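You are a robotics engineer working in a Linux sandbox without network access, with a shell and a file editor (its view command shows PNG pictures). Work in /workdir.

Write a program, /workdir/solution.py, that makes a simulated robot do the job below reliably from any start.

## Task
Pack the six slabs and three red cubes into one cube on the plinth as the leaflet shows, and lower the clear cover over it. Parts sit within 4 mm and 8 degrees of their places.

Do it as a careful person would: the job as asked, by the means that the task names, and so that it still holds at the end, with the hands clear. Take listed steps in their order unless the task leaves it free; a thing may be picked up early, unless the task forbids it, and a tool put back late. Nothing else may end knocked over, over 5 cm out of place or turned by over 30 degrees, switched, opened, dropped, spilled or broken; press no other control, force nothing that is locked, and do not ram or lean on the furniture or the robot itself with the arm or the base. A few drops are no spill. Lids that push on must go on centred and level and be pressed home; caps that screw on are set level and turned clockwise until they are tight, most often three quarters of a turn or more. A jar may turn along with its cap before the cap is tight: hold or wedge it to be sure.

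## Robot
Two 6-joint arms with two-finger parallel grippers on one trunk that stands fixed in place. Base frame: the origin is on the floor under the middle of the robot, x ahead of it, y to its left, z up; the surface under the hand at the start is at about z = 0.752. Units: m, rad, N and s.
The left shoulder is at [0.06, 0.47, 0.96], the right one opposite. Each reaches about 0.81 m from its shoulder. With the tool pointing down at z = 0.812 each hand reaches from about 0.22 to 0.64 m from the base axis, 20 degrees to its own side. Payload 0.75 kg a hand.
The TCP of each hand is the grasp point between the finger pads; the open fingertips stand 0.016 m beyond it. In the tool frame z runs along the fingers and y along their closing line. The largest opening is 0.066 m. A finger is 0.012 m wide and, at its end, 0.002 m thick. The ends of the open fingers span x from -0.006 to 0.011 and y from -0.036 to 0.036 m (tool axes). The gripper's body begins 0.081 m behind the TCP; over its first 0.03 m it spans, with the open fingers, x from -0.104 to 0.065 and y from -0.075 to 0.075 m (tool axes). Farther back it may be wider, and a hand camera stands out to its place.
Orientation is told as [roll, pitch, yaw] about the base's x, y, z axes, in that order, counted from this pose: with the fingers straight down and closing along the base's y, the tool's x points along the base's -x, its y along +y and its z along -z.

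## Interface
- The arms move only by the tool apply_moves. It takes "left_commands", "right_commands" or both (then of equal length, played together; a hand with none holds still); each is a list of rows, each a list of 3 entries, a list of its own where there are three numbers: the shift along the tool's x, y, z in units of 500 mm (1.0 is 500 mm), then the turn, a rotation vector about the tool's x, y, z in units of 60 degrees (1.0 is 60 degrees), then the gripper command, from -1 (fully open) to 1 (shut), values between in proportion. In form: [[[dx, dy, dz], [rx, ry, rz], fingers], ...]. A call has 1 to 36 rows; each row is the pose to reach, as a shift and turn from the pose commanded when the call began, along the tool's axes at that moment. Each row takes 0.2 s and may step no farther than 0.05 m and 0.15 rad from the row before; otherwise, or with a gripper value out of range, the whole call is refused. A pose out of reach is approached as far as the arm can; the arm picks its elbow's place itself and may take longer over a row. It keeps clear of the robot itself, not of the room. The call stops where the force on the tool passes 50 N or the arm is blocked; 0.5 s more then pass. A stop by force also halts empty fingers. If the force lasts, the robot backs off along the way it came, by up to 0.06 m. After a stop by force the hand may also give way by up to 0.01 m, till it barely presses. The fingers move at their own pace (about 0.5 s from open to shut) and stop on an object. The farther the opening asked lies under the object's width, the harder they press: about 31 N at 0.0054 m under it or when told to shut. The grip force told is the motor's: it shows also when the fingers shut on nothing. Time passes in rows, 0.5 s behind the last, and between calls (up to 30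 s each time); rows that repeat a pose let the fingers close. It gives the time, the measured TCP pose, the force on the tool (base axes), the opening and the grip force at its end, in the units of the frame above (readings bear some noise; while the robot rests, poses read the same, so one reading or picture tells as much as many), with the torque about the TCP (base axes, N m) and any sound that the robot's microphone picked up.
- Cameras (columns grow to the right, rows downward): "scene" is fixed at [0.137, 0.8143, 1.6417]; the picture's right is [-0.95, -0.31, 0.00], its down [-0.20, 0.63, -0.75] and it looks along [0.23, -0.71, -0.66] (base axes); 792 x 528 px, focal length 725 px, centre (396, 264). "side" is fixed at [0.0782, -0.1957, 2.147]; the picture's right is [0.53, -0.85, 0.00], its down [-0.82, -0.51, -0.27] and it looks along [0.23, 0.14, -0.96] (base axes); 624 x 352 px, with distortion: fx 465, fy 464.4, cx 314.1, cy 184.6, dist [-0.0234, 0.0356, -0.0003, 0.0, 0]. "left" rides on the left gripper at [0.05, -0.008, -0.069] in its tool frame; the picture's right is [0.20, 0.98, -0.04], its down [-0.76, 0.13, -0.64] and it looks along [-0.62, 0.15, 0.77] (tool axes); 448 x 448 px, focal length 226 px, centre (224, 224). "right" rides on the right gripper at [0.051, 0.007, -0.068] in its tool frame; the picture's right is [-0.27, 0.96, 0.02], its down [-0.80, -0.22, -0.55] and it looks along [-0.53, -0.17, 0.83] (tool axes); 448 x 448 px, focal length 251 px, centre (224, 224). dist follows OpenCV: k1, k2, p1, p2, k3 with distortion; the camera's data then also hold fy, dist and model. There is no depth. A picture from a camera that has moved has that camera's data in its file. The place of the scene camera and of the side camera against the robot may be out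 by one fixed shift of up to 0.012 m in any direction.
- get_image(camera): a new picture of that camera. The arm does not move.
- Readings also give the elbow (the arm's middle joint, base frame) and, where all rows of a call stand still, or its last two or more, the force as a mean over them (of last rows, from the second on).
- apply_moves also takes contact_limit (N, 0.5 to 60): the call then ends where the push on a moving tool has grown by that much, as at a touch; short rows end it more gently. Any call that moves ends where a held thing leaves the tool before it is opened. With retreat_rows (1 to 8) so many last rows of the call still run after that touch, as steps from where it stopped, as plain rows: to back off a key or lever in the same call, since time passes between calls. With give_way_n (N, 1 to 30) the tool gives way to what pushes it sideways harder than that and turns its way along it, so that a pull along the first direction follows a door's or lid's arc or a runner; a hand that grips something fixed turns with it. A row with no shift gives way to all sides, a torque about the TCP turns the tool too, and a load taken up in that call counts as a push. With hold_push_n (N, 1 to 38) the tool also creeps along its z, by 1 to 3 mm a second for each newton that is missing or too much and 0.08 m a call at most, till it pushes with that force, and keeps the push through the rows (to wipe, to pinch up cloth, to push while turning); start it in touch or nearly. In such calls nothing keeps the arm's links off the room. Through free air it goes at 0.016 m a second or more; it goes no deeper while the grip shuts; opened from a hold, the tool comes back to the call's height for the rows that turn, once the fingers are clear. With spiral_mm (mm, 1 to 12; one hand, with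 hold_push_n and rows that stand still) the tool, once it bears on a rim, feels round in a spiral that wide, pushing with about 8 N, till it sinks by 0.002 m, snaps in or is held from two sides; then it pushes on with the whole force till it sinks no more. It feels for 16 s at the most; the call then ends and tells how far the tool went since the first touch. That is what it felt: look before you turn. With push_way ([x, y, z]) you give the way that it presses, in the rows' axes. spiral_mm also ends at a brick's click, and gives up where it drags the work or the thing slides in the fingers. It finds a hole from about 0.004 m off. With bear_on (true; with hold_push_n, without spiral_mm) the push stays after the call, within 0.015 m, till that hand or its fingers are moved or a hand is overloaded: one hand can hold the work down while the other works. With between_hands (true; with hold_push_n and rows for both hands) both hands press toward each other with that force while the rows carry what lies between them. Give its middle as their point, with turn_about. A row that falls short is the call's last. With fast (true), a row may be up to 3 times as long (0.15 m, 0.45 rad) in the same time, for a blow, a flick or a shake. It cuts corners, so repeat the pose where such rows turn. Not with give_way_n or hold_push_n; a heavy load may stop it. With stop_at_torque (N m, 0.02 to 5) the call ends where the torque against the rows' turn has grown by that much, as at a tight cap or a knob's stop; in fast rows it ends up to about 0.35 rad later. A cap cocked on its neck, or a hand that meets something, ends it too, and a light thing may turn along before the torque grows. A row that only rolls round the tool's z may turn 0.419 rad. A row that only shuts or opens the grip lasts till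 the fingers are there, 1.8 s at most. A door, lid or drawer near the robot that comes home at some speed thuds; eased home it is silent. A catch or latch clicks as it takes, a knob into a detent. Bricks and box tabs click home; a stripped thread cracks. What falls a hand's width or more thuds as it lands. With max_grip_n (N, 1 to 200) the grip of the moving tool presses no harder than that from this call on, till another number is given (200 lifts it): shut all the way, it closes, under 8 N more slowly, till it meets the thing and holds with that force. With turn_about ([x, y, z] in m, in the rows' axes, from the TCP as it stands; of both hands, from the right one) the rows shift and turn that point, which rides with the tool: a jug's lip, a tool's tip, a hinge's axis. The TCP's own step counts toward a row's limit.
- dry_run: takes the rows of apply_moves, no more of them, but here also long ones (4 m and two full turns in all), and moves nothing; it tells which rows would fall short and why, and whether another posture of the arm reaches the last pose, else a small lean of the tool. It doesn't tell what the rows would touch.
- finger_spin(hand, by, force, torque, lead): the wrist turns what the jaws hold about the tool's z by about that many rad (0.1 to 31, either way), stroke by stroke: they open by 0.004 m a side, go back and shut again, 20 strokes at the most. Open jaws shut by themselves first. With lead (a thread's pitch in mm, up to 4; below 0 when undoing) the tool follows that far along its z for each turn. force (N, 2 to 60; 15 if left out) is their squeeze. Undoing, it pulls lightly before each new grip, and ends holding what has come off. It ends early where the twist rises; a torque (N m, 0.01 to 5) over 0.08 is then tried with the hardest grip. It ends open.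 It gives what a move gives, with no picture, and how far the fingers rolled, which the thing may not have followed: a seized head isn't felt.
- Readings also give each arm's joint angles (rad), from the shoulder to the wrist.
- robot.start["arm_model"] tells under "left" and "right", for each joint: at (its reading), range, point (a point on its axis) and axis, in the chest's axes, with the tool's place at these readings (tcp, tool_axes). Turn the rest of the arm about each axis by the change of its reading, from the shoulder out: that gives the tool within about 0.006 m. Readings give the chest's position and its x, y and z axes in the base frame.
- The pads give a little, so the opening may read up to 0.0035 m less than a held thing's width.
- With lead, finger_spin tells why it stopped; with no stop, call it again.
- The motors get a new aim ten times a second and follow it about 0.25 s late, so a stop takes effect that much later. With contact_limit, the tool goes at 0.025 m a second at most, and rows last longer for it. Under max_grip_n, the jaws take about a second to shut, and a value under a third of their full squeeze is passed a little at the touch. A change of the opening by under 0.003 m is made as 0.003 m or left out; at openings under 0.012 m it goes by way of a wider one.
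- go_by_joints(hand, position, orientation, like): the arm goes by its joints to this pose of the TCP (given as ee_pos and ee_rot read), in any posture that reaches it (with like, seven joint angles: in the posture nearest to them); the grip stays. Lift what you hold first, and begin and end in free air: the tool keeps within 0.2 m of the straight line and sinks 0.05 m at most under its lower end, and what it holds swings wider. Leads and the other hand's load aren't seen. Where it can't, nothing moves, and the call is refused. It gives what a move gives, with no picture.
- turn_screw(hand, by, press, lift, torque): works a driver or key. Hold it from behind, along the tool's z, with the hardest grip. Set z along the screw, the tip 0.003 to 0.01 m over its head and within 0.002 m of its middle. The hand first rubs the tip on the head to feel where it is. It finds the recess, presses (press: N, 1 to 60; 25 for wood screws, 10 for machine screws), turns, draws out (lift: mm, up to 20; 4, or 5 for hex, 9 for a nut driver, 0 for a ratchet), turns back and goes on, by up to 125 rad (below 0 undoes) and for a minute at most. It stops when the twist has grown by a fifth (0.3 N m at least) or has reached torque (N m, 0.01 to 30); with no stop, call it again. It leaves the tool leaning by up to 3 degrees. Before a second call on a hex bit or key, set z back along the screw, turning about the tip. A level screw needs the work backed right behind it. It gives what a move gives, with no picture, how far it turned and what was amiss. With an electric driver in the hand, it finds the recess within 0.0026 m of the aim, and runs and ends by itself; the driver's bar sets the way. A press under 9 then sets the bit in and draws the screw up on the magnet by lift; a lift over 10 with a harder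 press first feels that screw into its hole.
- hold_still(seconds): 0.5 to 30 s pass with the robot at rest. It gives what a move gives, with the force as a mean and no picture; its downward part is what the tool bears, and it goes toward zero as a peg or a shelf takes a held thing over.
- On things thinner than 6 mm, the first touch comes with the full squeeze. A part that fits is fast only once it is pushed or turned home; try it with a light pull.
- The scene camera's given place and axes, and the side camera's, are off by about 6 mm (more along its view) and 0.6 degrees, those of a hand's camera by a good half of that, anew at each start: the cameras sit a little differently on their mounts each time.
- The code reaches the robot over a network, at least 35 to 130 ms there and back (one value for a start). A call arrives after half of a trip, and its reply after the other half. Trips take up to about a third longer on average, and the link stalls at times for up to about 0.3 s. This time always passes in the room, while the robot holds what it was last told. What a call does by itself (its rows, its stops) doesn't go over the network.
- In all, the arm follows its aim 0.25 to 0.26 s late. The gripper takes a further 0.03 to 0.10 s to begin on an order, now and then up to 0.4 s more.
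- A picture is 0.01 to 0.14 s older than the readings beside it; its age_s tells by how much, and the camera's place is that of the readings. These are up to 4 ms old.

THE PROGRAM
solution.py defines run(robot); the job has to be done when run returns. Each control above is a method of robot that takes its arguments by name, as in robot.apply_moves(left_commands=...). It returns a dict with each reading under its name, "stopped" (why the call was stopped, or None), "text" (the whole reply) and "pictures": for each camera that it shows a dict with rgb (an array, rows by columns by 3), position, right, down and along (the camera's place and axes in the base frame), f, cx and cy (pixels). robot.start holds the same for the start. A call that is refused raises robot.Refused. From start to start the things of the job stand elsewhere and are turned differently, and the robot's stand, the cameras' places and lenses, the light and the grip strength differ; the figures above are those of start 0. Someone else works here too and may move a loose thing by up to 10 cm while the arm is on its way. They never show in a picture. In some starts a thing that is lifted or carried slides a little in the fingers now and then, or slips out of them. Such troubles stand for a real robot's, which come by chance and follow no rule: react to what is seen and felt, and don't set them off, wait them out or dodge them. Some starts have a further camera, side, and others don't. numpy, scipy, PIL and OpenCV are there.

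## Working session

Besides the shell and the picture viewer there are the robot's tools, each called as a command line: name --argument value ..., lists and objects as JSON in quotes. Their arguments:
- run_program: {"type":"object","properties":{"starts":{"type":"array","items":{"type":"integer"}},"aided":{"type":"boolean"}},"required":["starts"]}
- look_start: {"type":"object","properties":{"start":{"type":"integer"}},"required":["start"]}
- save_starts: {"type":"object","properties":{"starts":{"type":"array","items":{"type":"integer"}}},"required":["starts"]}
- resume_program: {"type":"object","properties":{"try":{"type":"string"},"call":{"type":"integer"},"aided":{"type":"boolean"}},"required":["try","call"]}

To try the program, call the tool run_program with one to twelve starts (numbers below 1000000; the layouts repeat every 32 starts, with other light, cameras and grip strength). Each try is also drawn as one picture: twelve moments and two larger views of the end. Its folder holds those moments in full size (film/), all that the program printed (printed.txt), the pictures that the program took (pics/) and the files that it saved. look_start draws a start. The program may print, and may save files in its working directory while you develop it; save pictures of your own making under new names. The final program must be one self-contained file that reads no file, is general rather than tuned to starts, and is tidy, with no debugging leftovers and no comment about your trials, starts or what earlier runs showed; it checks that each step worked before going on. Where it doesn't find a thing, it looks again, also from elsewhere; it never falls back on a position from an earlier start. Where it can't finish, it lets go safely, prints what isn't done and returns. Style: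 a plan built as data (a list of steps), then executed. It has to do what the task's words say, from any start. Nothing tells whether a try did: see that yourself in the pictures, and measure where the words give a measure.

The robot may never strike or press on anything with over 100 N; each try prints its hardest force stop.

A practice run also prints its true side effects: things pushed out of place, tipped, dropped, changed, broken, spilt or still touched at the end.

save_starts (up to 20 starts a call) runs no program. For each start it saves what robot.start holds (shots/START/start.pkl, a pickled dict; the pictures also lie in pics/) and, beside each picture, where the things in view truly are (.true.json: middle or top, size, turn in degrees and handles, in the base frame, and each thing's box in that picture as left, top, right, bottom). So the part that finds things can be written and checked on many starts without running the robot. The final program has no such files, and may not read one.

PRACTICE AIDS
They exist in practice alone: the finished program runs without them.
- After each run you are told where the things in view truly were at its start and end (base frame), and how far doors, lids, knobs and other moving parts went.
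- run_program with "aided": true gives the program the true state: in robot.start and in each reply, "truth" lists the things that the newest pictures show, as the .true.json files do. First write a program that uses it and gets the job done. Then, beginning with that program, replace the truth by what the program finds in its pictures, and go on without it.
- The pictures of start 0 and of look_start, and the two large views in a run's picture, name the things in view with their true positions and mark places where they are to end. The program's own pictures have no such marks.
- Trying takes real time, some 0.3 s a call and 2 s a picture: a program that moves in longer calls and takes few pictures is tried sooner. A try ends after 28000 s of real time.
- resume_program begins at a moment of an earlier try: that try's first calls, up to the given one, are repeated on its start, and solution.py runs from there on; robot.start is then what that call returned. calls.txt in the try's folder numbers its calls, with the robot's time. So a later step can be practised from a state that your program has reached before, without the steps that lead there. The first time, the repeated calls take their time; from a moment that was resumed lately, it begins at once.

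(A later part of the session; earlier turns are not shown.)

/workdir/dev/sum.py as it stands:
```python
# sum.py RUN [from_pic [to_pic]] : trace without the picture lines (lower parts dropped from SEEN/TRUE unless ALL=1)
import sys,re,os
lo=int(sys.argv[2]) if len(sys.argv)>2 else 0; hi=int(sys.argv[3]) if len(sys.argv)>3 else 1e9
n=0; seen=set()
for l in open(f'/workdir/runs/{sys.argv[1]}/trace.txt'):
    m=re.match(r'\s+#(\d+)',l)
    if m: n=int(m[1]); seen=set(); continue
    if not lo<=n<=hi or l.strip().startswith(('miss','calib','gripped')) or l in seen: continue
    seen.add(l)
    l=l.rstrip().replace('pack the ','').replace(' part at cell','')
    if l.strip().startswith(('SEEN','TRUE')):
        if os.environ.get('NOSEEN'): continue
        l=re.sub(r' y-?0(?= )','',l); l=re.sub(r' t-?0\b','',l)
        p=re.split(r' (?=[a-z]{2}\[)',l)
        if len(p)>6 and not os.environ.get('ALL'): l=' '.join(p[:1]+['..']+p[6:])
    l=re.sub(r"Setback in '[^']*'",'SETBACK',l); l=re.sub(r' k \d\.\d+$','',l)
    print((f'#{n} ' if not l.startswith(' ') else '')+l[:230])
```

```bash
cd /workdir && sed -n 1,330p src/e_worker.py
```

```text
# ---------------------------------------------------------------------------------- handling

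# "hold" is the tool's pose in the body's frame, "seat" the body's pose where it is to go.
Grip = namedtuple("Grip", "arm body hold width opening seat")
CUBE_TURNS = Rotation.create_group("O").as_matrix().round()
LEANS = np.array([0, 10, -10, 18, -18, 25, -25, 32, -32, 38, -38, 45, -45]) * DEG


def resting(body):
    """A body's pose, set level if it nearly is."""
    place = body.place()
    tilt = np.cross(place[:3, 2], Z)
    return moved(place, turn=tilt) if norm(tilt) < 5 * DEG else place


def holds(body, depth):
    """Ways to take a body from above: the tool's pose in its frame, the width taken, a price."""
    half, scale = body.half(), body.size.value[0]
    for yaw in np.arange(0, 360, 15 if body.kind == "cover" else 90) * DEG:
        across = rotation(yaw * Z)[:, 1]
        if body.kind == "cover":
            spots, width = [body.shape.solids[0].sum(0) * Z * scale], 2 * KNOB_RADIUS * scale
        elif body.kind == "plinth":
            width = (PLINTH_HALF - RECESS_HALF) * scale
            spots = [half * Z + sign * across * (half[0] - width / 2) for sign in (-1, 1)]
        else:
            spots, width = [half * Z + np.cross(across, Z) * off * MM for off in (0, -4, 4)], 2 * abs(across) @ half
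        for spot, lean in itertools.product(spots, LEANS):
            axes = rotation(yaw * Z) @ rotation(lean * Y) @ FINGERS_DOWN
            rise = PAD_HALF * (np.cos(lean) + abs(np.sin(lean))) - depth
            yield pose(spot + rise * Z - axes @ (PAD_MIDDLE, 0, FINGERTIP - PAD_HALF), axes), width, 0.15 * any(spot[:2])


def pushes(body):
    """Ways to push a body low down, on a side or astride a corner: tool pose, direction, opening."""
    half, large = body.half(), body.kind == "plinth"
    for yaw, lean in itertools.product(range(0, 360, 45 if large else 90), range(10 if large else 25, 45, 5)):
        ahead, across, _ = rotation(yaw * DEG * Z).T
        opening = min(2 * abs(across) @ half - 14 * MM, WIDEST - 2 * MM)
        spot = (15 * MM - half[2]) * Z - ahead * (abs(ahead) @ half - opening / 2 * (yaw % 90 > 0))
        axes = rotation(yaw * DEG * Z) @ rotation(-lean * DEG * Y) @ FINGERS_DOWN
        yield pose(spot - axes @ (PAD_MIDDLE - PAD_HALF, 0, FINGERTIP), axes), ahead, opening


class Worker:
    """Looks at things, takes them and sets them down."""

    def __init__(self, robot):
        self.robot, self.belief = robot, Belief()
        self.arms = [Arm(robot, self.belief, side) for side in ("left", "right")]
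        self.scene = Scene(self.belief)
        self.table = self.scene.table
        self.arm = self.held = self.width = None
        self.failed, self.seen = [], {}

    def floor(self):
        return self.table.place()[2, 3]

    def picture(self):
        return self.robot.get_image(camera=self.arm.side)["pictures"][self.arm.side]

    def look(self, sought=None):
        """Takes a picture with the working hand and returns the bodies seen in it."""
        self.scene.sought = sought
        picture = self.picture()
        self.arm.follow(camera_pose(picture) @ inverse(self.arm.bracket))
        trace("picture", self, picture)
        self.seen = self.scene.track(View(picture, self.arm))
        trace("looked", self, picture)
        return self.seen

    def use(self, arm):
        """Changes the working hand; the other one waits at its side."""
        if self.arm not in (None, arm):
            self.travel(self.arm.rest)
        self.arm = arm
        if arm:
            arm.settle()

    def travel(self, goal):
        """Goes up, across at a height that clears everything, and down to a pose."""
        arm, start = self.arm, self.arm.tool.place()
        hull = arm.hull(arm.opening)
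        if self.held:
            hull = np.vstack([hull, carry(self.held.value, grid(*[np.linspace(-1, 1, 5)] * 3) * self.held.half())])
        bottoms = [carry(end, hull)[:, 2].min() for end in (start, goal)]
        for height in self.floor() + np.arange(65, 200, 10) * MM:
            up, over = (arm.drawn_in(moved(end, max(0, height - bottom) * Z)) for end, bottom in zip((start, goal), bottoms))
            way = [arm.linkage.forward(angles + arm.linkage.value)[0] for angles in arm.line(over, arm.solve(up), 15 * MM)]
            if self.scene.clearance(np.vstack([carry(tool, hull) for tool in way]), [self.held]) > 14 * MM:
                break
        arm.move(up, over, goal)

    def look_at(self, point, distance, heading, sought=None):
        """Looks at a point from above, over the fingers. "heading" counts from the arm's own direction."""
        arm = self.arm
        outward = unit((point - arm.shoulder) * (X + Y))
        for farther, lean in itertools.product((0, 0.03, 0.07), np.arange(0, 55, 6) * DEG):
            sight = carry(arm.bracket, unit(np.array([0, -0.5, 1])) * (distance + farther))
            axes = (rotation(np.cross(outward, Z) * lean)
                    @ rotation((np.arctan2(outward[1], outward[0]) + heading * arm.sign) * Z) @ FINGERS_DOWN)
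            goal = pose(point - axes @ sight, axes)
            if arm.reaches(goal) and self.scene.clearance(carry(goal, arm.hull(WIDEST))) > 12 * MM:
                self.travel(goal)
                if arm.grip > -1:
                    arm.set_opening(WIDEST)
                return self.look(sought)
        return []

    def nearer_arm(self, point):
        return min(self.arms, key=lambda arm: norm(point - arm.shoulder) - 0.12 * (arm is self.arm))

    def inspect(self, body, times=2, middle=None):
        """Looks at a body, or at a point near it, from several sides; tells if it was seen so often."""
        distance = 0.145 + norm(body.half()) if middle is None else 0.19
        middle = body.place()[:3, 3] if middle is None else middle
        self.use(self.nearer_arm(middle))
        turned = heading_of(-self.arm.tool.place()[:3, 0]) - heading_of(middle - self.arm.shoulder)
        heading = np.clip((turned * self.arm.sign + np.pi) % (2 * np.pi) - np.pi, -2.4, 2.4)
        for turn in np.array([0, 70, 140, 210]) * DEG:
            times -= body in self.look_at(middle, distance, heading - np.copysign(turn, heading))
            if not times or body.missed > 2:
                break
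        return not times

    def search(self, kind):
        """Looks round till all things of a kind were seen from several sides; tells if they were."""
        bodies = [body for body in self.scene.bodies if body.kind == kind]
        outlooks = [(spot, heading) for heading in (40, -50, 120)
                    for spot in grid((0.3, 0.43, 0.55), np.linspace(-0.34, 0.34, 5), (self.floor(),))]
        for count in range(60):
            for body in bodies:
                if body.known and (body.missed or len(body.seen_from) < 3):
                    self.inspect(body)
                    body.known, body.missed = body.missed < 2 and len(body.seen_from) >= 2, 0
            lost = [body.place()[:3, 3] for body in bodies if not body.known]
            if not lost:
                return True
            last = np.r_[np.clip(lost[0][:2], (0.27, -0.4), (0.58, 0.4)), self.floor()]
            outlooks.sort(key=lambda outlook: norm(outlook[0] - last) + 0.2 * (outlook[1] == 120))
            spot, heading = outlooks.pop(0) if count % 4 > 1 else (last, (20 + 70 * count + 130) % 260 - 130)
            self.use(self.nearer_arm(spot))
            self.look_at(spot, 0.26, heading * DEG, kind)
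        return False

    def find_all(self):
        for kind in KIT:
            if kind != "board" and not self.search(kind):
                raise Setback(f"a {kind} thing is not to be found")

    def choose(self, bodies, seats, parent, depth, drop=0):
        """The best grip that takes one of the bodies to one of its seats in a parent frame, or None."""
        options, floor = [], self.floor()
        for arm, body in itertools.product(self.arms, bodies):
            start, ends = resting(body), [(seat, price, parent.place() @ moved(seat, drop * Z)) for seat, price in seats(body)]
            for hold, width, cost in holds(body, depth):
                tool = start @ hold
                if arm.stretch(tool) < 0.98:
                    cost += (15 * max(0, arm.stretch(tool) - 0.94) + 3 * (1 + tool[2, 2]) + 0.3 * (arm is not self.arm)
                             + 2 * self.failures(tool))
                    for seat, price, place in ends:
                        end = place @ hold
                        if end[2, 2] < -0.6 and arm.stretch(end) < 0.96:
                            price += cost + 6 * (1 + end[2, 2]) + 25 * max(0, arm.stretch(end) - 0.92)
                            options.append((price, Grip(arm, body, hold, width, None, seat), tool, end))
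        least, best = np.inf, None
        for cost, grip, tool, end in sorted(options, key=lambda option: option[0]):
            if cost > least:
                break
            last_room = self.room(grip.arm, end, grip.width + 6 * MM, [grip.body])
            for gap, price in ((7 * MM, 0), (4.5 * MM, 1)) if last_room > 0.5 * MM else ():
                room = self.room(grip.arm, tool, grip.width + 2 * gap, [grip.body], (0, 0.015, 0.03, 0.06))
                price += cost + 4 * MM / np.clip(room, 1e-6, 6 * MM) - 4 / 6 + 3 * MM / min(last_room, 4 * MM) - 3 / 4
                if room > 0.8 * MM and price < least and grip.arm.reaches(tool) and grip.arm.reaches(end):
                    least, best = price, grip._replace(opening=grip.width + 2 * gap)
                    trace("best", self, best, tool, end, price)
        trace("grip", best)
        return best

    def failures(self, tool):
        """How often the hand has lately failed at about this pose."""
        return sum(norm(twist(tool, other) * (60, 60, 60, 3, 3, 3)) < 1 for other in self.failed)

    def room(self, arm, tool, opening, ignored, backs=(0,)):
        """How far a hand at a pose, or drawn back from it, stays from the table and from other bodies."""
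        hull = np.vstack([carry(tool, arm.hull(opening)) - back * tool[:3, 2] for back in backs])
        return min(self.scene.clearance(hull, ignored), hull[:, 2].min() - self.floor() - 2 * MM)

    def steer(self, goal, point, tolerance, *groups):
        """Looks and trims till a point of the tool is at its place; returns what is left to go.

        Of each group of bodies, one at least has to be seen meanwhile.
        """
        for tries_left in range(5, -1, -1):
            if not any(all(seen.keys() & group for group in groups) for seen in (self.look() for _ in range(3))):
                raise Setback("the work is not where it was")
            here = carry(self.arm.tool.place(), point)
            miss = carry(goal(), point) - here
            trace("steer", miss, twist(self.arm.tool.place(), goal())[3:])
            if norm(miss[:2]) > 15 * MM:
                raise Setback("the work has moved")
            there = norm(np.r_[miss[:2], 0.6 * min(miss[2] + 0.5 * MM, 0)]) < tolerance and -3.2 * MM < miss[2] < Arm.SAG
            if there or miss[2] < -8 * MM or not tries_left:
                return miss
            if norm(miss[:2]) > 8.5 * MM:
                self.arm.move(goal(), step=6 * MM)
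            else:
                self.arm.trim(here, miss)

    def take(self, grip):
        """Comes down on a body, watching it, and shuts the fingers on it."""
        arm, body, tip = grip.arm, grip.body, FINGERTIP * Z
        planned = resting(body) @ grip.hold

        def goal(back):
            tool = resting(body) @ grip.hold
            if body.missed or norm(twist(planned, tool) * (1, 1, 1, 0.05, 0.05, 0.05)) > 15 * MM:
                raise Setback(f"the {body.kind} thing is no longer where it was")
            return tool @ pose(-back * Z)

        self.use(arm)
        self.failed.append(planned)
        self.travel(goal(60 * MM))
        self.look()
        arm.set_opening(grip.opening)
        arm.move(goal(24 * MM), step=12 * MM)
        self.steer(lambda: goal(24 * MM), tip, 2 * MM, [body])
        arm.move(goal(0), step=8 * MM)
        miss = self.steer(lambda: goal(0), tip, 2 * MM)
        if miss[2] < -5 * MM:
            raise Setback("the fingers landed on something")
        body.freedom = body.full_freedom
        if miss[2] < -1 * MM or body.kind in FLAT:
            arm.sink(-miss[2] + 3 * MM * (body.kind in FLAT))
        arm.set_opening(0)
        trace("gripped", grip, arm.opening)
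        if not -6 * MM < arm.opening - grip.width < 3 * MM:
            arm.set_opening(grip.opening)
            raise Setback("the fingers did not get it square")
        self.held, self.width, self.failed = body, arm.opening, []
        body.attach(arm.tool)
        body.loosen(spread(1, 0.7, 2, 2))

    def let_go(self, parent, gap=4 * MM):
        """Opens the fingers a little and draws them out."""
        arm, body = self.arm, self.held
        body.attach(parent)
        self.held = None
        arm.set_opening(arm.opening + 3.5 * MM)
        arm.set_opening(self.width + 2 * gap + 2 * MM)
        body.loosen(body.wander(1))
        arm.move(moved(arm.tool.place(), 30 * MM * Z), step=8 * MM)

    def place(self, seat, parent, way):
        """Leads the held body to a seat by offsets from it, each with a tolerance (mm).

        Fine stretches are made by trimming alone. Tells if it got there without catching on anything.
        """
        arm, body = self.arm, self.held
        riders = [other for other in self.scene.known() if parent in (other, other.parent)]
        groups = () if parent is self.table else ([body], riders)

        def goal(offset):
            return parent.place() @ moved(seat, np.array(offset) * MM) @ inverse(body.value)

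        self.travel(goal(way[0][:3] + 12 * Z))
        self.look()
        for *offset, tolerance in way:
            foot = carry(body.value, -(abs(seat[2, :3]) @ body.half()) * seat[2, :3])
            if tolerance >= 1:
                arm.move(goal(offset), step=7 * MM)
            for other in riders if groups else ():
                other.loosen(other.wander(1 if other is parent and other in self.seen else 0.3))
            if self.steer(lambda: goal(offset), foot, tolerance * MM, *groups)[2] < -3.5 * MM:
                return False
        return True

    def free_seats(self, body, form):
        """Poses on free spots of the table in which a body stands as this shape does, with prices."""
        spots = grid((0.25, 0.28, 0.31, 0.34), np.r_[-0.3:-0.11:0.03, 0.12:0.31:0.03], (form.half[2] * body.size.value[2],))
        rooms = self.scene.clearance(carry(self.table.place(), spots * (X + Y))[:, None] + np.outer((0.005, 0.04), Z), [body])
        prices = (0.08 / np.clip(rooms - norm(form.half[:2]), 1e-3, 0.08)) ** 2 + abs(spots[:, 1]) - 3 * spots[:, 0]
        best = [np.where(spots[:, 1] * sign > 0, prices, np.inf).argmin() for sign in (-1, 1)]
        return [(pose(spots[index], rotation(yaw * Z) @ turn), prices[index])
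                for index in best for yaw in np.array([0, 45, 90, 135]) * DEG for turn in fitting_turns(body, form)]

    def set_down(self, seat):
        self.place(seat, self.table, [(0, 0, 14, 5), (0, 0, 0, 5)])
        self.arm.sink(3 * MM)
        self.let_go(self.table)

    def set_aside(self, body):
        """Puts a body, the usual way up, on a free spot of the table; tells if there was a way to."""
        form = FORMS[body.kind][0]
        seats = self.free_seats(body, form)
        grip = self.choose([body], lambda _: seats, self.table, 13 * MM)
        if grip:
            self.take(grip)
            self.set_down(grip.seat)
            body.upright(form)
            self.inspect(body)
        return bool(grip)

    def free_hand(self):
        """Sets down what the hand still holds, or notes that it has lost it."""
        arm, body = self.arm, self.held
        arm.set_opening(0)
        body.seen_from = []
        if arm.opening < self.width - 4 * MM:
            body.attach(self.table)
            self.held = None
        elif carry(body.place(), body.corners())[:, 2].min() < self.floor() + 8 * MM:
            self.let_go(self.table)
        else:
            ends = [(seat, price, self.table.place() @ seat @ inverse(body.value)) for seat, price in self.free_seats(body, body.shape)]
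            self.set_down(min(ends, key=lambda end: end[1] + 100 * (not arm.reaches(end[2]) or self.room(arm, end[2], self.width, [body]) < 0))[0])

    def shove(self, body, goal):
        """Pushes a body toward a pose with both fingertips; tells if there was a way to."""
        start = pose(body.place()[:3, 3], goal[:3, :3])
        shift, options = (goal - start)[:3, 3] * (X + Y), []
        riders = [body] + self.scene.riders(body)
        for arm, (hold, ahead, opening) in itertools.product(self.arms, pushes(body)):
            aim = unit(shift) @ goal[:3, :3] @ ahead
            ready, touch, end, back = (place @ moved(hold, -gap * MM * ahead) for place, gap in ((start, 10), (start, 0), (goal, 0), (goal, 10)))
            if aim > 0.7 and arm.reaches(ready) and arm.reaches(end):
                room = min(self.room(arm, tool, opening, ignored) for tool, ignored in ((ready, []), (touch, [body]), (end, riders)))
                if room > 2.5 * MM:
                    cost = 0.01 / min(room, 0.01) + end[2, 2] - 20 * aim - 3 * abs(ahead).sum() + 0.3 * (arm is not self.arm) + 2 * self.failures(ready)
                    options.append((cost, arm, opening, ready, end, back))
```

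```bash
cd /workdir && sed -n 331,700p src/e_worker.py
```

```text
        if options:
            _, arm, opening, ready, end, back = min(options, key=lambda option: option[0])
            trace("shove", arm.side, body.kind, shift * 1e3, ready[:3, 2] * 100, _)
            self.use(arm)
            self.travel(moved(ready, 60 * MM * Z))
            arm.set_opening(opening)
            arm.move(ready, step=10 * MM)
            if norm(self.steer(lambda: ready, FINGERTIP * Z, 2 * MM)) > 5 * MM:
                self.failed.append(ready)
                raise Setback("the hand did not get behind it")
            arm.move(end, step=2.5 * MM)
            body.correct(np.r_[shift @ body.ground()[:3, :3], 0, 0, 0])
            body.loosen(body.wander(1 + norm(shift) / 0.02))
            with contextlib.suppress(Setback):  # the robot may take the parting for a loss of its load
                arm.move(back, step=8 * MM)
            arm.move(back, moved(back, 30 * MM * Z), step=8 * MM)
        return bool(options)


def fitting_turns(body, form):
    """The quarter turns after which a body fills the same box as an upright one of this shape."""
    turns = [turn for turn in CUBE_TURNS if np.allclose(abs(turn) @ body.shape.half, form.half, atol=MM)]
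    return [turn for turn in turns if turn[2, 2] == 1] or turns
```

```bash
cd /workdir && cat src/f_job.py; cat dev/tail.py; cat dev/build.sh
```

```text
# --------------------------------------------------------------------------------------- job

# A part's place is given by its lowest cell and its cells along x, y and z. It goes there by a
# "way" of offsets from that place, each with a tolerance (mm): down beside its neighbours, then
# over to them. The fingers reach "depth" down its sides.
Part = namedtuple("Part", "colour corner cells depth way")

LEAFLET = [
    Part("cream", (1, 0, 0), (2, 2, 1), 14, ((-3, 3, 8, 1.5), (-3, 3, 0, 3), (1, -1, 0, 3))),
    Part("red", (0, 0, 0), (1, 1, 1), 13, ((-4, 3, 9, 2), (1.5, 3, 7, 1.2), (1.5, 3, 0, 3), (0.5, -1, 0, 3))),
    Part("red", (1, 1, 1), (1, 1, 1), 14, ((-0.7, 0.7, 3, 3), (-0.7, 0.7, 1, 0.9))),
    Part("green", (1, 2, 0), (2, 1, 2), 16, ((-3, 5, 9, 2), (-3, -1.5, 7, 1.2), (-3, -1.5, 0, 3), (1, -0.5, 0, 3))),
    Part("blue", (0, 1, 0), (1, 2, 2), 16, ((-5, 4, 9, 2), (1.5, -1.5, 7, 1.4), (1.5, -1.5, 0, 3))),
    Part("cream", (0, 1, 2), (2, 2, 1), 14, ((0.5, -0.5, 3, 3), (0.5, -0.5, 1, 0.9))),
    Part("green", (0, 0, 1), (2, 1, 2), 16, ((0.5, -5, 18, 2), (0.5, -4, 3, 3), (0.5, -0.3, 1, 0.9))),
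    Part("blue", (2, 0, 1), (1, 2, 2), 16, ((5, -4, 18, 2), (4, -3, 3, 3), (0.4, -0.4, 1, 0.9))),
    Part("red", (2, 2, 2), (1, 1, 1), 7, ((4, 4, 13.5, 3), (0.5, 0.5, 13.5, 0.9))),
]
NEARLY = (11 * MM, 18 * DEG)  # a part no farther than this from its place can be pushed home


class Job(Worker):
    def __init__(self, robot):
        super().__init__(robot)
        self.plinth, self.cover = self.scene.plinth, self.scene.cover
        self.origin, self.nudged = None, []
        self.calibrated = self.drawn = self.closed = False

    def survey(self):
        if not self.calibrated:
            for arm in self.arms:
                arm.go_by_joints(arm.rest)
            for arm in self.arms:
                self.use(arm)
                self.calibrate()
                for x, y, distance, heading in ((0.46, 0.2, 0.34, 30), (0.54, 0.14, 0.27, -40), (0.53, 0.27, 0.27, 100),
                                                (0.38, 0.27, 0.28, 20), (0.39, 0.12, 0.28, 10), (0.42, 0.01, 0.28, 40)):
                    self.look_at(np.array([x, y * arm.sign, self.floor()]), distance, heading * DEG)
            self.calibrated = True
        self.find_all()
        self.search("board")
        self.origin = self.plinth.place()[:3, 3]

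    def surveyed(self):
        return self.origin is not None

    def calibrate(self):
        """Finds how the hand's camera sits from where it sees the fingers, against the leaflet.

        A glint on a finger can mislead, so the fit that suits most of the pictures is kept.
        """
        arm, shots, results = self.arm, [], []
        for yaw, roll, opening in ((22, 0, 0.4), (12, 30, 0.55), (5, 0, 0.7), (12, -30, 0.85), (12, 0, 1)):
            ahead = rotation(-yaw * DEG * arm.sign * Z) @ rotation(-35 * DEG * Y) @ rotation(roll * DEG * Z)
            arm.move(pose((0.52, 0.1 * arm.sign - 0.04, self.floor() + 0.21), ahead @ FINGERS_DOWN))
            arm.set_opening(opening * WIDEST)
            shots.append((finger_shape(arm.opening), View(self.picture(), arm)))
        before = self.belief.state()
        for first in 2 * list(range(len(shots))):
            merit = 0
            for arm.fingers.shape, view in shots[first:] + shots[:first]:
                state = self.belief.state()
                match, = self.scene.match(view, [arm.fingers])
                merit += match.found
                if match.found < 0.82:
                    self.belief.restore(state)
            results.append((merit, self.belief.state()))
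            self.belief.restore(before)
        self.belief.restore(max(results, key=lambda result: result[0])[1])
        trace("calibrate", arm, results)

    def slide_route(self, prices):
        """The plinth's best way, by two straight legs, to a place; "prices" rates the places."""
        place, step = self.plinth.place(), 6 * MM
        rim = np.vstack([np.linspace(a, b, 12) for _, a, b in sides(self.plinth.half())]) - 6 * MM * Z
        shifts = grid(np.arange(-45, 46), np.arange(-25, 26), (0,)) * step
        rooms = self.scene.clearance(carry(place, rim) + shifts[:, None], [self.plinth] + self.on_plinth())
        tolls = (np.maximum(10 * MM - rooms, 0) / (5 * MM)).reshape(91, 51) ** 2
        ends = prices(place[:3, 3] + shifts) + (np.maximum(0.02 - rooms, 0) / 0.01) ** 2
        routes = []
        for index in np.argsort(ends + 5 * norm(shifts, axis=1))[:40]:
            bends = np.vstack([shifts[index], shifts[::3]])
            ways = np.concatenate([np.linspace(0 * bends, bends, 15), np.linspace(bends, shifts[index], 15)])
            cells = np.int32(np.round(ways / step))
            legs = np.repeat([norm(bends, axis=1), norm(bends - shifts[index], axis=1)], 15, 0) / 15
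            costs = (legs * (5 + 30 * tolls[cells[..., 0] + 45, cells[..., 1] + 25])).sum(0) + ends[index]
            costs[0] -= 0.05
            routes.append((costs.min(), [bends[costs.argmin()], shifts[index]]))
        return [moved(place, shift) for shift in min(routes, key=lambda route: route[0])[1]]

    def on_plinth(self):
        inward = inverse(self.plinth.place())
        return [body for body in self.scene.known() if body.kind not in FLAT and body is not self.held
                and (abs(inward @ body.place())[:2, 3] < self.plinth.half()[:2] + 8 * MM).all()]

    def draw_plinth(self):
        """Slides the plinth, held by its rim, to where both hands can work on it upright."""
        def prices(spots):
            reach = np.max([norm((spots - arm.shoulder)[:, :2], axis=1) + 0.015 * arm.sign for arm in self.arms], 0)
            return (np.maximum(reach - 0.535, 0) / 0.015) ** 2 + (np.maximum(0.325 - spots[:, 0], 0) / 0.015) ** 2

        self.inspect(self.plinth)
        self.find_all()
        for body in self.on_plinth():
            self.set_aside(body)
        route = self.slide_route(prices)
        trace("route", route)
        seat = inverse(self.table.place()) @ route[-1]
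        grip = self.choose([self.plinth], lambda _: [(seat, 0)], self.table, RIM_HEIGHT)
        if not grip:
            return self.make_room([self.plinth])
        self.take(grip)
        self.look()
        self.arm.move(*(place @ inverse(self.plinth.value) for place in route), step=8 * MM)
        self.look()
        self.let_go(self.table)
        self.plinth.pin([2, 3, 4], twist(self.plinth.value, seat)[2:5], [0.3 * MM, 0.1 * DEG, 0.1 * DEG])
        self.drawn = self.inspect(self.plinth) and norm(twist(self.plinth.place(), route[-1])[:2]) < 15 * MM

    def plinth_drawn(self):
        return self.drawn

    def make_room(self, bodies):
        """Sets aside the loose thing that is nearest to one of these bodies."""
        def distance(other):
            return min(norm((other.place() - body.place())[:2, 3]) - body.half()[0] for body in bodies) - other.half()[0]

        loose = [body for body in self.scene.known() if body.kind not in FLAT and body not in bodies + self.on_plinth()]
        if not any(self.set_aside(body) for body in sorted(loose, key=distance) if distance(body) < 0.05):
            raise Setback(f"there is no way to take the {bodies[0].kind} thing")

    def seat(self, part):
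        """The pose of a part's place, in the plinth's frame."""
        middle = (np.array(part.corner) + np.array(part.cells) / 2 - (1.5, 1.5, 0)) * CELL
        middle[2] += PLINTH_HEIGHT / 2 - RIM_HEIGHT
        return pose(middle * self.scene.size.value, rotation(90 * DEG * Z * (part.cells[0] < part.cells[1])))

    def misfit(self, body, seat):
        """The shift and turn from a seat on the plinth to a body, in the plinth's axes."""
        place, form = inverse(self.plinth.place()) @ body.place(), FORMS[body.kind][0]
        return min((twist(seat @ pose(axes=turn), place) for turn in fitting_turns(body, form)), key=norm)

    def occupant(self, part, shift=3.5 * MM, turn=6.5 * DEG):
        """The body that is in a part's place, within these limits, or None."""
        for body in self.on_plinth():
            if body.kind == part.colour and body.missed < 2:
                miss = self.misfit(body, self.seat(part))
                if norm(miss[:3]) < shift and norm(miss[3:]) < turn:
                    return body
        return None

    def packed(self, part):
        return self.closed or bool(self.occupant(part))

    def audit(self, body):
        """Looks anew at all that is on the plinth, and notes which parts lie flat or are wedged."""
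        for other in self.on_plinth():
            other.attach(self.plinth)
            other.loosen(other.wander(0.7))
        self.plinth.loosen(self.plinth.wander(1))
        self.inspect(body, 3, carry(self.plinth.place(), (0.02 + 0.004 * len(self.on_plinth())) * Z))
        occupants = {part: self.occupant(part, *NEARLY) for part in LEAFLET}
        for part, other in occupants.items():
            if other and other.freedom is LOOSE:
                miss = self.misfit(other, self.seat(part))
                if part.corner[2] or abs(miss[2]) < 1.8 * MM and norm(miss[3:5]) * other.half()[0] < 1.2 * MM:
                    other.pin([2, 3, 4], -miss[2:5], [0.4 * MM, 0.3 * DEG, 0.3 * DEG])
                    other.freedom = LEVEL
        lowest = {part: other for part, other in occupants.items() if other and other.freedom is not LOOSE and part.corner[2] == 0}
        full = sum(part.cells[0] * part.cells[1] for part in lowest if self.packed(part)) == 9
        for part, other in lowest.items():
            if full and other.freedom is LEVEL:
                other.loosen(other.wander(0.5))
                other.pin([0, 1, 5], -self.misfit(other, self.seat(part))[[0, 1, 5]], [0.5 * MM, 0.5 * MM, 0.5 * DEG])
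            other.freedom = WEDGED if full else LEVEL
        trace("audit", self)

    def nudge(self, part, axis):
        """Pushes a part along one of the plinth's axes into its place; tells if there was a way to."""
        body = self.occupant(part, *NEARLY)
        miss = self.misfit(body, self.seat(part))
        self.nudged.append((part, axis))
        shift = np.eye(3)[axis] * (np.copysign(0.2 * MM, miss[axis]) - miss[axis])
        if not self.shove(body, self.plinth.place() @ moved(body.value, shift, -miss[3:])):
            return False
        self.audit(body)
        return True

    def pack(self, part):
        """Puts a part in its place, or does the next thing that this needs."""
        def seats(body):
            return [(self.seat(part) @ pose(axes=turn), 0) for turn in fitting_turns(body, FORMS[part.colour][0]) if turn[2, 2] == 1]

        self.find_all()
        earlier = [self.occupant(other) for other in LEAFLET[:LEAFLET.index(part)]]
        if not all(earlier) or self.packed(part):
            return
        near = self.occupant(part, *NEARLY)
        if near and near.freedom is LEVEL:
            axis = abs(self.misfit(near, self.seat(part))[:2]).argmax()
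            if any(self.nudge(*push) for push in self.bulges() + [(part, axis)]):
                return
        strays = sorted(set(self.on_plinth()) - set(earlier), key=lambda body: -body.place()[2, 3])
        spare = strays or [body for body in self.scene.known(part.colour) if body not in earlier]
        grip = None
        if len(strays) < 2 and spare[0].kind == part.colour:
            grip = self.choose(spare, seats, self.plinth, part.depth * MM, (part.way[-1][2] + 2) * MM)
        if not grip:
            return any(self.set_aside(body) for body in spare) or self.make_room(spare)
        self.take(grip)
        tops = [(inverse(self.plinth.place()) @ body.place())[2, 3] + body.half()[2] for body in earlier]
        foot = self.seat(part)[2, 3] - grip.body.half()[2]
        clear = max(max(tops + [0]) - foot, 8 * MM) / MM + 7
        if not self.place(grip.seat, self.plinth, [(*part.way[0][:2], clear, 1.5), *part.way]):
            raise Setback("the part caught on something")
        if part.corner[2] == 0:
            self.arm.sink(2.5 * MM)
        self.let_go(self.plinth)
        grip.body.correct(np.r_[-part.way[-1][2] * MM * Z, 0, 0, 0])
        self.audit(grip.body)

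    def bulges(self):
        """The upper parts that stand out of the cube, the worst first, each with the axis."""
        found = {}
        for part, axis in itertools.product(LEAFLET, (0, 1)):
            body = self.occupant(part, *NEARLY)
            if body and part.corner[2] + part.cells[2] == 3:
                corners = carry(inverse(self.plinth.place()) @ body.place(), body.corners())
                allowed = (1.9 + 0.3 * self.nudged.count((part, axis)) ** 3) * MM
                found[part, axis] = abs(corners[:, axis]).max() - 1.5 * CELL * self.scene.size.value[0] - allowed
        return [push for push in sorted(found, key=found.get, reverse=True) if found[push] > 0]

    def square_up(self):
        self.nudge(*self.bulges()[0])

    def squared(self):
        return self.closed or not self.bulges()

    def return_plinth(self):
        """Pushes the plinth one stretch of the way to where it stood."""
        self.find_all()
        route = self.slide_route(lambda spots: (norm((spots - self.origin)[:, :2], axis=1) / 0.03) ** 8)
        trace("route", route)
        place = self.plinth.place()
        shift = next((goal - place)[:3, 3] for goal in route if goal is route[-1] or norm((goal - place)[:3, 3]) > 0.02)
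        if not any(self.shove(self.plinth, moved(place, shift * min(1, most / norm(shift)))) for most in (0.06, 0.025)):
            raise Setback("there is no room to push the plinth")
        self.audit(self.plinth)

    def plinth_returned(self):
        return self.closed or self.surveyed() and norm((self.plinth.place()[:3, 3] - self.origin)[:2]) < 0.038

    def cover_seat(self):
        return pose((PLINTH_HEIGHT + COVER_HEIGHT) / 2 * Z * self.scene.size.value)

    def lower_cover(self):
        self.find_all()
        if not all(map(self.packed, LEAFLET)):
            return
        corners = np.vstack([carry(body.value, body.corners()) for body in map(self.occupant, LEAFLET)])
        middle = (corners.min(0) + corners.max(0)) / 2
        seats = [(self.cover_seat() @ pose(axes=turn), 0) for turn in fitting_turns(self.cover, self.cover.shape)]
        grip = self.choose([self.cover], lambda _: seats, self.plinth, 14 * MM)
        if not grip:
            return self.set_aside(self.cover) or self.make_room([self.cover])
        self.take(grip)
        top = (3 * CELL - RIM_HEIGHT) * self.scene.size.value[2] / MM
        entry = [(*middle[:2] / MM, top + rise, tolerance) for rise, tolerance in ((21, 2), (8, 3), (4, 0.9), (0, 0.99), (-4, 0.99))]
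        way = entry + [(*middle[:2] / MM / 2, top - 22, 1.5), (0, 0, 15, 1.5), (0, 0, 0.5, 1.6)]
        if not any(self.place(grip.seat, self.plinth, way) for _ in range(2)):
            raise Setback("the cover caught on something")
        self.arm.sink(2.5 * MM)
        self.let_go(self.plinth)
        self.audit(self.cover)
        miss = self.misfit(self.cover, self.cover_seat())
        self.closed = (not self.cover.missed and norm(miss[:3]) < 3.8 * MM and norm(miss[3:]) < 5 * DEG
                       and all(self.occupant(part, 3.8 * MM, 7.5 * DEG) for part in LEAFLET))

    def covered(self):
        return self.closed

    def recover(self):
        """After a setback: frees the hand and sees what became of the work."""
        if self.held:
            self.free_hand()
        if self.drawn and self.search("plinth") and self.on_plinth():
            self.audit(self.plinth)

    def withdraw(self):
        if self.held:
            self.free_hand()
        self.use(None)


# A step is given up after so many "tries". If it is "vital", the job then ends.
Step = namedtuple("Step", "name action done details tries vital", defaults=((), 7, True))

PLAN = [
    Step("find the things of the job", Job.survey, Job.surveyed, tries=3),
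    Step("draw the plinth into reach", Job.draw_plinth, Job.plinth_drawn, vital=False),
    *(Step(f"pack the {part.colour} part at cell {part.corner}", Job.pack, Job.packed, (part,)) for part in LEAFLET),
    Step("square up the cube", Job.square_up, Job.squared, tries=16, vital=False),
    Step("push the plinth back to where it stood", Job.return_plinth, Job.plinth_returned, tries=9, vital=False),
    Step("lower the cover over the cube", Job.lower_cover, Job.covered),
]


def run(robot):
    """Always works at the first step that is not done, so that what came undone is mended."""
    job, tries, upset = Job(robot), {step: step.tries for step in PLAN}, False

    def undone():
        return [step for step in PLAN if not step.done(job, *step.details)]

    while (step := next((step for step in undone() if tries[step] or step.vital), None)) and tries[step]:
        tries[step] -= 1
        trace("step", job, step)
        try:
            if upset:
                job.recover()
            upset = False
            if not step.done(job, *step.details):
                step.action(job, *step.details)
        except (Setback, robot.Refused) as setback:
            print(f"Setback in '{step.name}': {setback}")
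            upset = True
    left = [step.name for step in undone()]
    try:
        job.withdraw()
    except (Setback, robot.Refused):
        left.append("take the hands clear")
    print("Not done: " + "; ".join(left) if left else "The cube is packed and covered.")


# ======================= development wrapper (not part of the final program)
import pickle, traceback
np.set_printoptions(suppress=True, linewidth=200, precision=1)
DEV = dict(n=0, calls=0, snaps=[], truth={}, notes=[], job=None, moves=[])
def f1(a, k=1e3): return '[' + ' '.join('%.1f' % v for v in np.ravel(a) * k) + ']'
def snapshot(w):
    it = w.belief.items
    return dict(state=w.belief.state(), parents=[it.index(i.parent) if getattr(i, 'parent', None) else None for i in it], arm=w.arm.side,
                bodies=[(b.known, [f is b.shape for f in FORMS[b.kind]].index(True)) for b in w.scene.bodies], sought=w.scene.sought, free=[[b.freedom is f for f in (LOOSE, LEVEL, WEDGED)].index(True) for b in w.scene.bodies],
                arms=[(a.linkage.angles, a.opening) for a in w.arms], truth=DEV.get('last'), call=DEV['calls'])
def overlay(scene, view, text):
    im = np.uint8(255 * (view.colours[..., ::-1] / 255) ** .75).copy()
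    if scene.known():
        S, _ = scene.sample(view, scene.known())
        if len(S.points):
            m, su, _ = view.measure(S, 2.5)
            for u, ok in zip(view.project(S.points), (su > .5) & (abs(m) < 1.5)):
                cv2.circle(im, tuple(np.int32(u.round()).tolist()), 1, (0, 255, 0) if ok else (255, 0, 255), -1)
    cv2.putText(im, text, (3, 16), 0, .55, (0, 255, 255), 1)
    return im
def true_report(job):
    T = DEV.get('last')
    if not T: return
    pl = [t for t in T if 'plinth' in t['name']]
    if not pl: return
    pl = pl[0]; P = job.plinth.place(); yaw = np.degrees(np.arctan2(P[1, 0], P[0, 0])); yaw += (pl['yaw'] - yaw + 45) % 90 - 45
    k = job.scene.size.value[0]; out = []
    for t in T:
        kind = 'cover' if 'cover' in t['name'] else t['name'].split()[0]
        d = (np.array(t['centre']) - pl['centre']) @ rotation(yaw * DEG * Z)
        if norm(d[:2]) < .06 and kind in ('red', 'green', 'blue', 'cream', 'cover'):
            i, e = min([(i, d - job.seat(p)[:3, 3]) for i, p in enumerate(LEAFLET) if p.colour == kind] or [(9, d - .0626 * k * Z)], key=lambda q: norm(q[1]))
            out.append((i, '%s%s y%.0f t%d' % (kind[0:2], f1(e), (t['yaw'] - yaw + 45) % 90 - 45, (t['tilt'] + 45) % 90 - 45)))
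    print('  TRUE', f1(pl['centre'][:2]), ' '.join(o for _, o in sorted(out)))
def trace(kind, *a):
    if kind == 'picture':
        if DEV['n'] > 330: raise RuntimeError('dev cut')
        DEV['n'] += 1; DEV['notes'] = []; DEV['snaps'].append(dict(snapshot(a[0]), n=DEV['n'], pic={k: v for k, v in a[1].items() if k != 'rgb'}, png=cv2.imencode('.png', a[1]['rgb'])[1]))
    elif kind == 'track': DEV['notes'].append(' '.join('%s%d/%d' % (b.kind[:2], m.share * 10, m.found * 10) for b, m in zip(a[1], a[2]) if m.share))
    elif kind == 'again':
        if not a[3] or a[2].found > a[3] + .08: DEV['notes'].append('AGAIN %s %.2f/%.2f>%.2f/%d' % (a[1].kind, a[2].share, a[3], a[2].found, a[2].edges))
    elif kind == 'find':
        if a[2].found > .75 and a[2].share > .5: DEV['notes'].append('F:%s%d/%d/%d' % (a[1].kind[:3], a[2].share * 10, a[2].found * 100, a[2].edges))
    elif kind == 'plausible': DEV['notes'].append('P%.1f,%.2f,%.0f' % (a[1], a[2], a[3] * 1e3))
    elif kind == 'best': DEV['best'] = a
    elif kind == 'aim': DEV['moves'].append(dict(side=a[0].side, kind=a[1], aim=a[2], q0=a[0].linkage.angles, c0=a[0].command, fw=a[0].forward, n=DEV['n'], held=bool(DEV['job'].held)))
    elif kind == 'sent':
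        if DEV['moves'] and DEV['moves'][-1]['n'] == DEV['n']: DEV['moves'][-1].update(q1=a[0].linkage.angles, c1=a[0].command, load=a[0].loads(a[0].command)[1])
    elif kind == 'looked':
        w = a[0]; print('   #%d c%d %s k%d' % (DEV['n'], DEV['calls'], w.arm.side[0], len(w.scene.known())), ' | '.join(dict.fromkeys(DEV['notes'])))
        DEV['snaps'][-1]['jpg'] = cv2.imencode('.jpg', overlay(w.scene, View(a[1], w.arm), str(DEV['n'])), [1, 92])[1]
    elif kind == 'steer':
        w = DEV['job']; print('      miss', f1(a[0]), f1(a[1], 1 / DEG), *(('held', f1(w.held.value[:3, 3]), f1(w.held.value[:2, 2], 1 / DEG)) if w.held else ()))
    elif kind == 'grip' and not a[0]: print('  no grip')
    elif kind == 'grip':
        a = DEV['best']; g = a[1]; print('  grip', g.arm.side, g.body.kind, f1(g.body.place()[:3, 3]), 'lean %.0f %.0f' % (np.degrees(np.arccos(min(1, -a[2][2, 2]))), np.degrees(np.arcsin(a[3][2, 0]))), 'w', f1([g.width, g.opening]), 'cost %.1f' % a[4])
    elif kind == 'gripped': print('  gripped', f1([a[0].width, a[1]]))
    elif kind == 'calibrate': print('  calibrate', a[0].side, f1(sorted(r[0] for r in a[1]), 20), f1(twist(a[0].bracket, a[0].camera.value)))
    elif kind == 'weed': DEV['notes'] += ['WEED'] * (not a[0].known)
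    elif kind == 'route': print('  route', f1(DEV['job'].plinth.place()[:2, 3]), *[f1(p[:2, 3]) for p in a[0]])
    elif kind == 'audit':
        j = a[0]; ms = [(p.colour, j.misfit(j.occupant(p, .012, 9), j.seat(p))) for p in LEAFLET if j.occupant(p, .012, 9)] + [('co', j.misfit(j.cover, j.cover_seat()))] * (j.cover in j.on_plinth())
        print('  SEEN', f1(j.plinth.place()[:2, 3]), ' '.join('%s%s y%.0f t%.0f' % (c[:2], f1(m[:3]), m[5] / DEG, norm(m[3:5]) / DEG) for c, m in ms)); true_report(j)
    elif kind == 'step':
        DEV['job'] = a[0]; print('STEP', a[1].name, 'call', DEV['calls'], 'k %.3f' % a[0].scene.size.value[0])
    else: print('  ', kind, *a)
class Spy:
    def __init__(self, robot): self.robot = robot
    def __getattr__(self, name):
        f = getattr(self.robot, name)
        if name in ('start', 'Refused'): return f
        def call(**kw):
            DEV['calls'] += 1; r = f(**kw)
            if r.get('truth') and name == 'get_image': DEV['last'] = r['truth']
            if name != 'get_image' and 'short' in r['text']: print('   SHORT', [l for l in r['text'].split('\n') if 'short' in l])
            return r
        return call
real_run = run
def run(robot):
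    try: real_run(Spy(robot))
    except Exception: print(traceback.format_exc())
    finally:
        st = {k: v for k, v in robot.start.items() if k != 'pictures'}; st['pictures'] = {c: {k: v for k, v in p.items() if k != 'rgb'} for c, p in robot.start['pictures'].items()}
        pickle.dump(dict(start=st, snaps=DEV['snaps'], moves=DEV['moves']), open('log.pkl', 'wb'))
        LOGF.close(); builtins.print('done', DEV['n'], LAST[-1][:150])
import builtins
LOGF = open('trace.txt', 'w'); LAST = ['']
def print(*a):
    builtins.print(*a, file=LOGF); LAST.append(' '.join(map(str, a)).strip().split('\n')[-1])
cd /workdir; cat src/*.py dev/tail.py > solution.py; python3 -m py_compile solution.py && wc -l src/*.py | tail -1
```

```bash
cd /workdir && cat dev/lib.py dev/ed.py dev/seg.py dev/brief.sh dev/t1.py; python3 dev/seg.py 012_start13 1-30 220 | head -80
```

```text
import sys,glob,time,pickle,os
sys.path.insert(0,'/workdir'); sys.path.insert(0,'/workdir/exp')
TR=[]
def trace(*a): TR.append(a)
for _f in sorted(glob.glob('/workdir/'+os.environ.get('SRC','src')+'/*.py')): exec(compile(open(_f).read(),_f,'exec'))
from mont import mont
np.set_printoptions(suppress=True,linewidth=220,precision=3)
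COL=dict(red=(0,0,255),green=(0,255,0),blue=(255,128,0),cream=(255,0,255),board=(255,255,0),plinth=(0,255,255),cover=(255,255,255),fingers=(0,128,255))
def draw(scene,view,text='',z=2,bodies=None):
    im=cv2.resize(np.uint8(255*(view.colours[...,::-1]/255)**.75),None,fx=z,fy=z,interpolation=cv2.INTER_CUBIC)
    B=scene.known() if bodies is None else bodies
    if B:
        S,_=scene.sample(view,B)
        if len(S.points):
            m,su,_=view.measure(S,2.5)
            for u,o,ok in zip(view.project(S.points),S.owner,(su>.5)&(abs(m)<1.5)):
                cv2.circle(im,tuple(np.int32(((u+.5)*z-.5).round()).tolist()),1,(0,255,0) if ok else (255,0,255),-1)
    cv2.putText(im,text,(3,16),0,.55,(0,255,255),1)
    return im
class Dummy:
    Refused=RuntimeError
    def __init__(s,start): s.start=start
def load_run(run):
    L=pickle.load(open(f'/workdir/runs/{run}/log.pkl','rb')); return L,{s['n']:s for s in L['snaps']}
def restore(L,s,job=None):
    job=job or Job(Dummy(L['start'])); it=job.belief.items
    job.belief.restore(s['state'])
    for i,p in zip(it,s['parents']):
        if p is not None: i.parent=it[p]
    for b,(k,f) in zip(job.scene.bodies,s['bodies']): b.known=k; b.shape=FORMS[b.kind][f]
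    job.scene.sought=s.get('sought')
    for b,l in zip(job.scene.bodies,s.get('free',s.get('level',[]))): b.freedom=(LOOSE,LEVEL,WEDGED)[int(l)]
    for a,(ang,o) in zip(job.arms,s['arms']): a.linkage.angles=ang; a.opening=o
    job.arm=[a for a in job.arms if a.side==s['arm']][0]
    job.held=next((b for b in job.scene.bodies if b.parent is job.arm.tool),None)
    return job
def picture(s): return dict(s['pic'],rgb=cv2.imdecode(s['png'],1))
def sub(path, old, new):
    path='/workdir/'+path; s=open(path).read(); assert s.count(old)==1, (path, s.count(old), old); open(path,'w').write(s.replace(old,new))
def cut(path,a,b,new):
    path='/workdir/'+path; s=open(path).read(); i=s.index(a); j=s.index(b,i); open(path,'w').write(s[:i]+new+s[j:])
G,B,V,A,W,J=['src/'+n+'.py' for n in 'a_geometry b_belief c_vision d_arm e_worker f_job'.split()]
# seg.py RUN a-b : full trace between pictures
import sys,re
a,b=map(int,sys.argv[2].split('-')); n=0; w=int(sys.argv[3]) if len(sys.argv)>3 else 150
for l in open(f'/workdir/runs/{sys.argv[1]}/trace.txt'):
    m=re.match(r'\s+#(\d+)',l)
    if m: n=int(m[1])
    if a<=n<=b: print(l.strip()[:w])
cd /workdir; NOSEEN=1 python3 dev/sum.py $1 ${2:-0} ${3:-999} | grep -v -e "  grip" -e route -e "no grip" -e "  stopped" | sed 's/ call [0-9]*//; s/STEP //; s/ the plinth back to where it stood//; s/ the cover over the cube//; s/, //g; s/\] \[.*/]/; s/  */ /g' | cut -c1-64 | uniq | tr '\n' ';' | cut -c1-1800; echo
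from lib import *
L,S=load_run(sys.argv[1]); j=restore(L,S[int(sys.argv[2])])
for b in j.scene.known(): print(b.kind,b.place()[:3,3],np.degrees(np.arccos(min(1,b.place()[2,2]))).round(1),b.half())
#1 c20 l k6 F:blu10/99/7 | P1.0,0.10,7 | F:blu10/99/5 | P1.0,0.20,7 | F:blu10/99/4 | P1.0,0.19,7 | P1.0,0.10,8 | F:gre10/93/7 | P1.0,0.19,5 | F:gre10/96/7 | F:gre7/99/7 | F:cre7/92/6 | F:red10/99/7 | P1.0,0.12,9 | P1.0,0
#2 c22 l k7 bl9/9 gr10/9 re10/9 re10/9 | F:gre10/99/7 | P1.0,0.17,10 | F:boa5/95/7 | F:boa6/75/6
#3 c25 l k7 bl10/9 bl3/9 gr10/9 | F:cre10/82/6
#4 c27 l k7 bl8/9 gr10/9 re10/9 re10/9
#5 c29 l k8 bl10/9 bl10/9 gr10/8 re10/9 re10/9 re10/9 | F:boa6/99/8 | P0.7,1.97,0 | F:boa6/85/6
#6 c31 l k8 bl7/9 bl10/9 re10/9 re10/9 re10/9 bo6/9 | F:pli6/85/5
calibrate right [90.0 91.0 91.0 91.0 91.0 91.0 91.0 91.2 91.3 91.4] [-3.2 3.0 2.7 -1.6 -1.1 -1.6]
#7 c50 r k13 re10/9 bo3/9 | F:pli8/96/8 | P0.9,0.86,0 | P0.9,0.88,0 | F:cov9/83/11 | P1.0,0.35,8 | F:cov9/82/11 | F:cre10/96/7 | P1.0,0.08,9 | F:cre10/99/4 | P1.0,0.12,11 | P1.0,0.12,12 | F:boa7/99/8 | P0.7,1.57,-0
#8 c52 r k13 gr10/9 gr3/9 pl7/9 co7/9 bo2/9 bo2/9
#9 c55 r k13 co7/8 cr10/9 cr10/9 bo5/9
#10 c57 r k13 co9/7 cr10/9 cr10/9 bo6/9
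#11 c59 r k13 pl10/9 co2/8 cr10/9 cr10/9 bo2/9 bo7/9
#12 c61 r k13 bl3/9 bl10/9 pl9/9 co0/8 cr9/9 cr3/9 re9/9 re10/9 re10/9 bo5/9 bo4/9
#13 c65 l k13 bl6/9 gr3/9 gr10/9 pl3/9 re7/9 bo4/9
#14 c67 l k13 bl3/9 gr5/9 gr10/9 pl5/9 co9/6 re10/9 re7/9 bo4/9 bo1/9
STEP draw the plinth into reach call 67 k 0.977
#15 c70 l k13 pl9/9 co9/8 bo3/9
#16 c72 l k13 gr6/9 pl10/9 co4/8 re10/9 bo1/9 bo2/9
route [498.4 -53.1] [294.4 -23.1] [300.4 6.9]
grip right plinth [498.4 -53.1 755.6] lean 0 0 w [18.2 32.2] cost 0.5
#17 c77 r k13 pl7/8 co1/7 cr10/9 cr8/9 bo3/9
#18 c80 r k13 pl6/0 co2/0 cr10/9 cr6/9 bo1/9 | cr10/9 cr6/9 bo1/9 | AGAIN plinth 0.63/0.00>0.15/1
#19 c81 r k13 pl6/0 co2/0 cr10/9 cr6/9 bo1/9 | cr10/9 cr6/9 bo1/9 | AGAIN plinth 0.63/0.00>0.15/1
#20 c82 r k13 pl6/0 co2/0 cr10/9 cr6/9 bo1/9 | cr10/9 cr6/9 bo1/9 | AGAIN plinth 0.64/0.00>0.15/1
Setback in 'draw the plinth into reach': the work is not where it was
STEP draw the plinth into reach call 82 k 0.977
#21 c86 r k13 pl10/0 co5/8 cr10/9 cr10/9 bo0/9 bo4/9 | co5/8 cr10/9 cr10/9 bo0/9 bo4/9 | AGAIN plinth 1.00/0.00>0.18/1
#22 c89 r k13 pl10/0 co5/8 cr10/9 cr10/9 bo4/9 | co5/8 cr10/9 cr10/9 bo4/9 | AGAIN plinth 1.00/0.00>0.13/1
#23 c92 r k12 gr6/9 co6/7 cr2/9 re10/9 bo1/9 bo2/9
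#24 c95 r k12 co9/7 bo4/9 | F:pli9/76/6
#25 c98 r k13 gr4/9 gr6/9 co4/7 bo3/9 bo2/9 | F:pli10/82/7 | P0.9,0.68,0
#26 c101 r k13 pl10/7 co2/7 bo2/9 bo1/9
#27 c103 r k13 gr5/9 pl10/7 re10/9 bo2/9
route [573.0 1.8] [321.0 -76.2] [303.0 -4.2]
no grip
Setback in 'draw the plinth into reach': there is no way to take the plinth thing
STEP draw the plinth into reach call 103 k 0.977
#28 c106 r k13 gr7/9 pl10/6 re10/9 bo2/9
#29 c108 r k13 gr3/9 pl10/7 co2/7 bo2/9 bo1/9
#30 c111 r k13 gr2/9 pl10/8 co2/7 bo2/9 bo1/9
```

```bash
cd /workdir && bash dev/brief.sh 012_start15 | head -40; ls runs/012_start15 runs/012_start15/film
```

```text
#0 find the things of the job;#14 draw the plinth into reach;#16 SETBACK: there is no way to take the plinth thing;#16 draw the plinth into reach;#18 SETBACK: there is no way to take the plinth thing;#18 draw the plinth into reach;#20 SETBACK: there is no way to take the plinth thing;#20 draw the plinth into reach;#22 SETBACK: there is no way to take the plinth thing;#22 draw the plinth into reach;#24 SETBACK: there is no way to take the plinth thing;#24 draw the plinth into reach;#26 SETBACK: there is no way to take the plinth thing;#26 draw the plinth into reach;#28 SETBACK: there is no way to take the plinth thing;#28 cream (100);#46 red (000);#54 red (000);#68 red (111);#82 green (120);#95 blue (010);#103 blue (010);#118 cream (012);#133 green (001);#152 cream (012); shove left cream [ 1.4 -3.2 0. ];#156 blue (201);#164 blue (201);#172 blue (201);#180 blue (201);#188 blue (201);#196 blue (201);#205 blue (201);#213 Not done: draw the plinth into reach; blue (201); red (222);

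runs/012_start15:
calls.txt
film
film.png
log.pkl
pics
printed.txt
solution.py
trace.txt

runs/012_start15/film:
00_0s.png
01_40s.png
02_66s.png
03_104s.png
04_150s.png
05_210s.png
06_262s.png
07_363s.png
08_513s.png
09_673s.png
10_747s.png
11_859s.png
```

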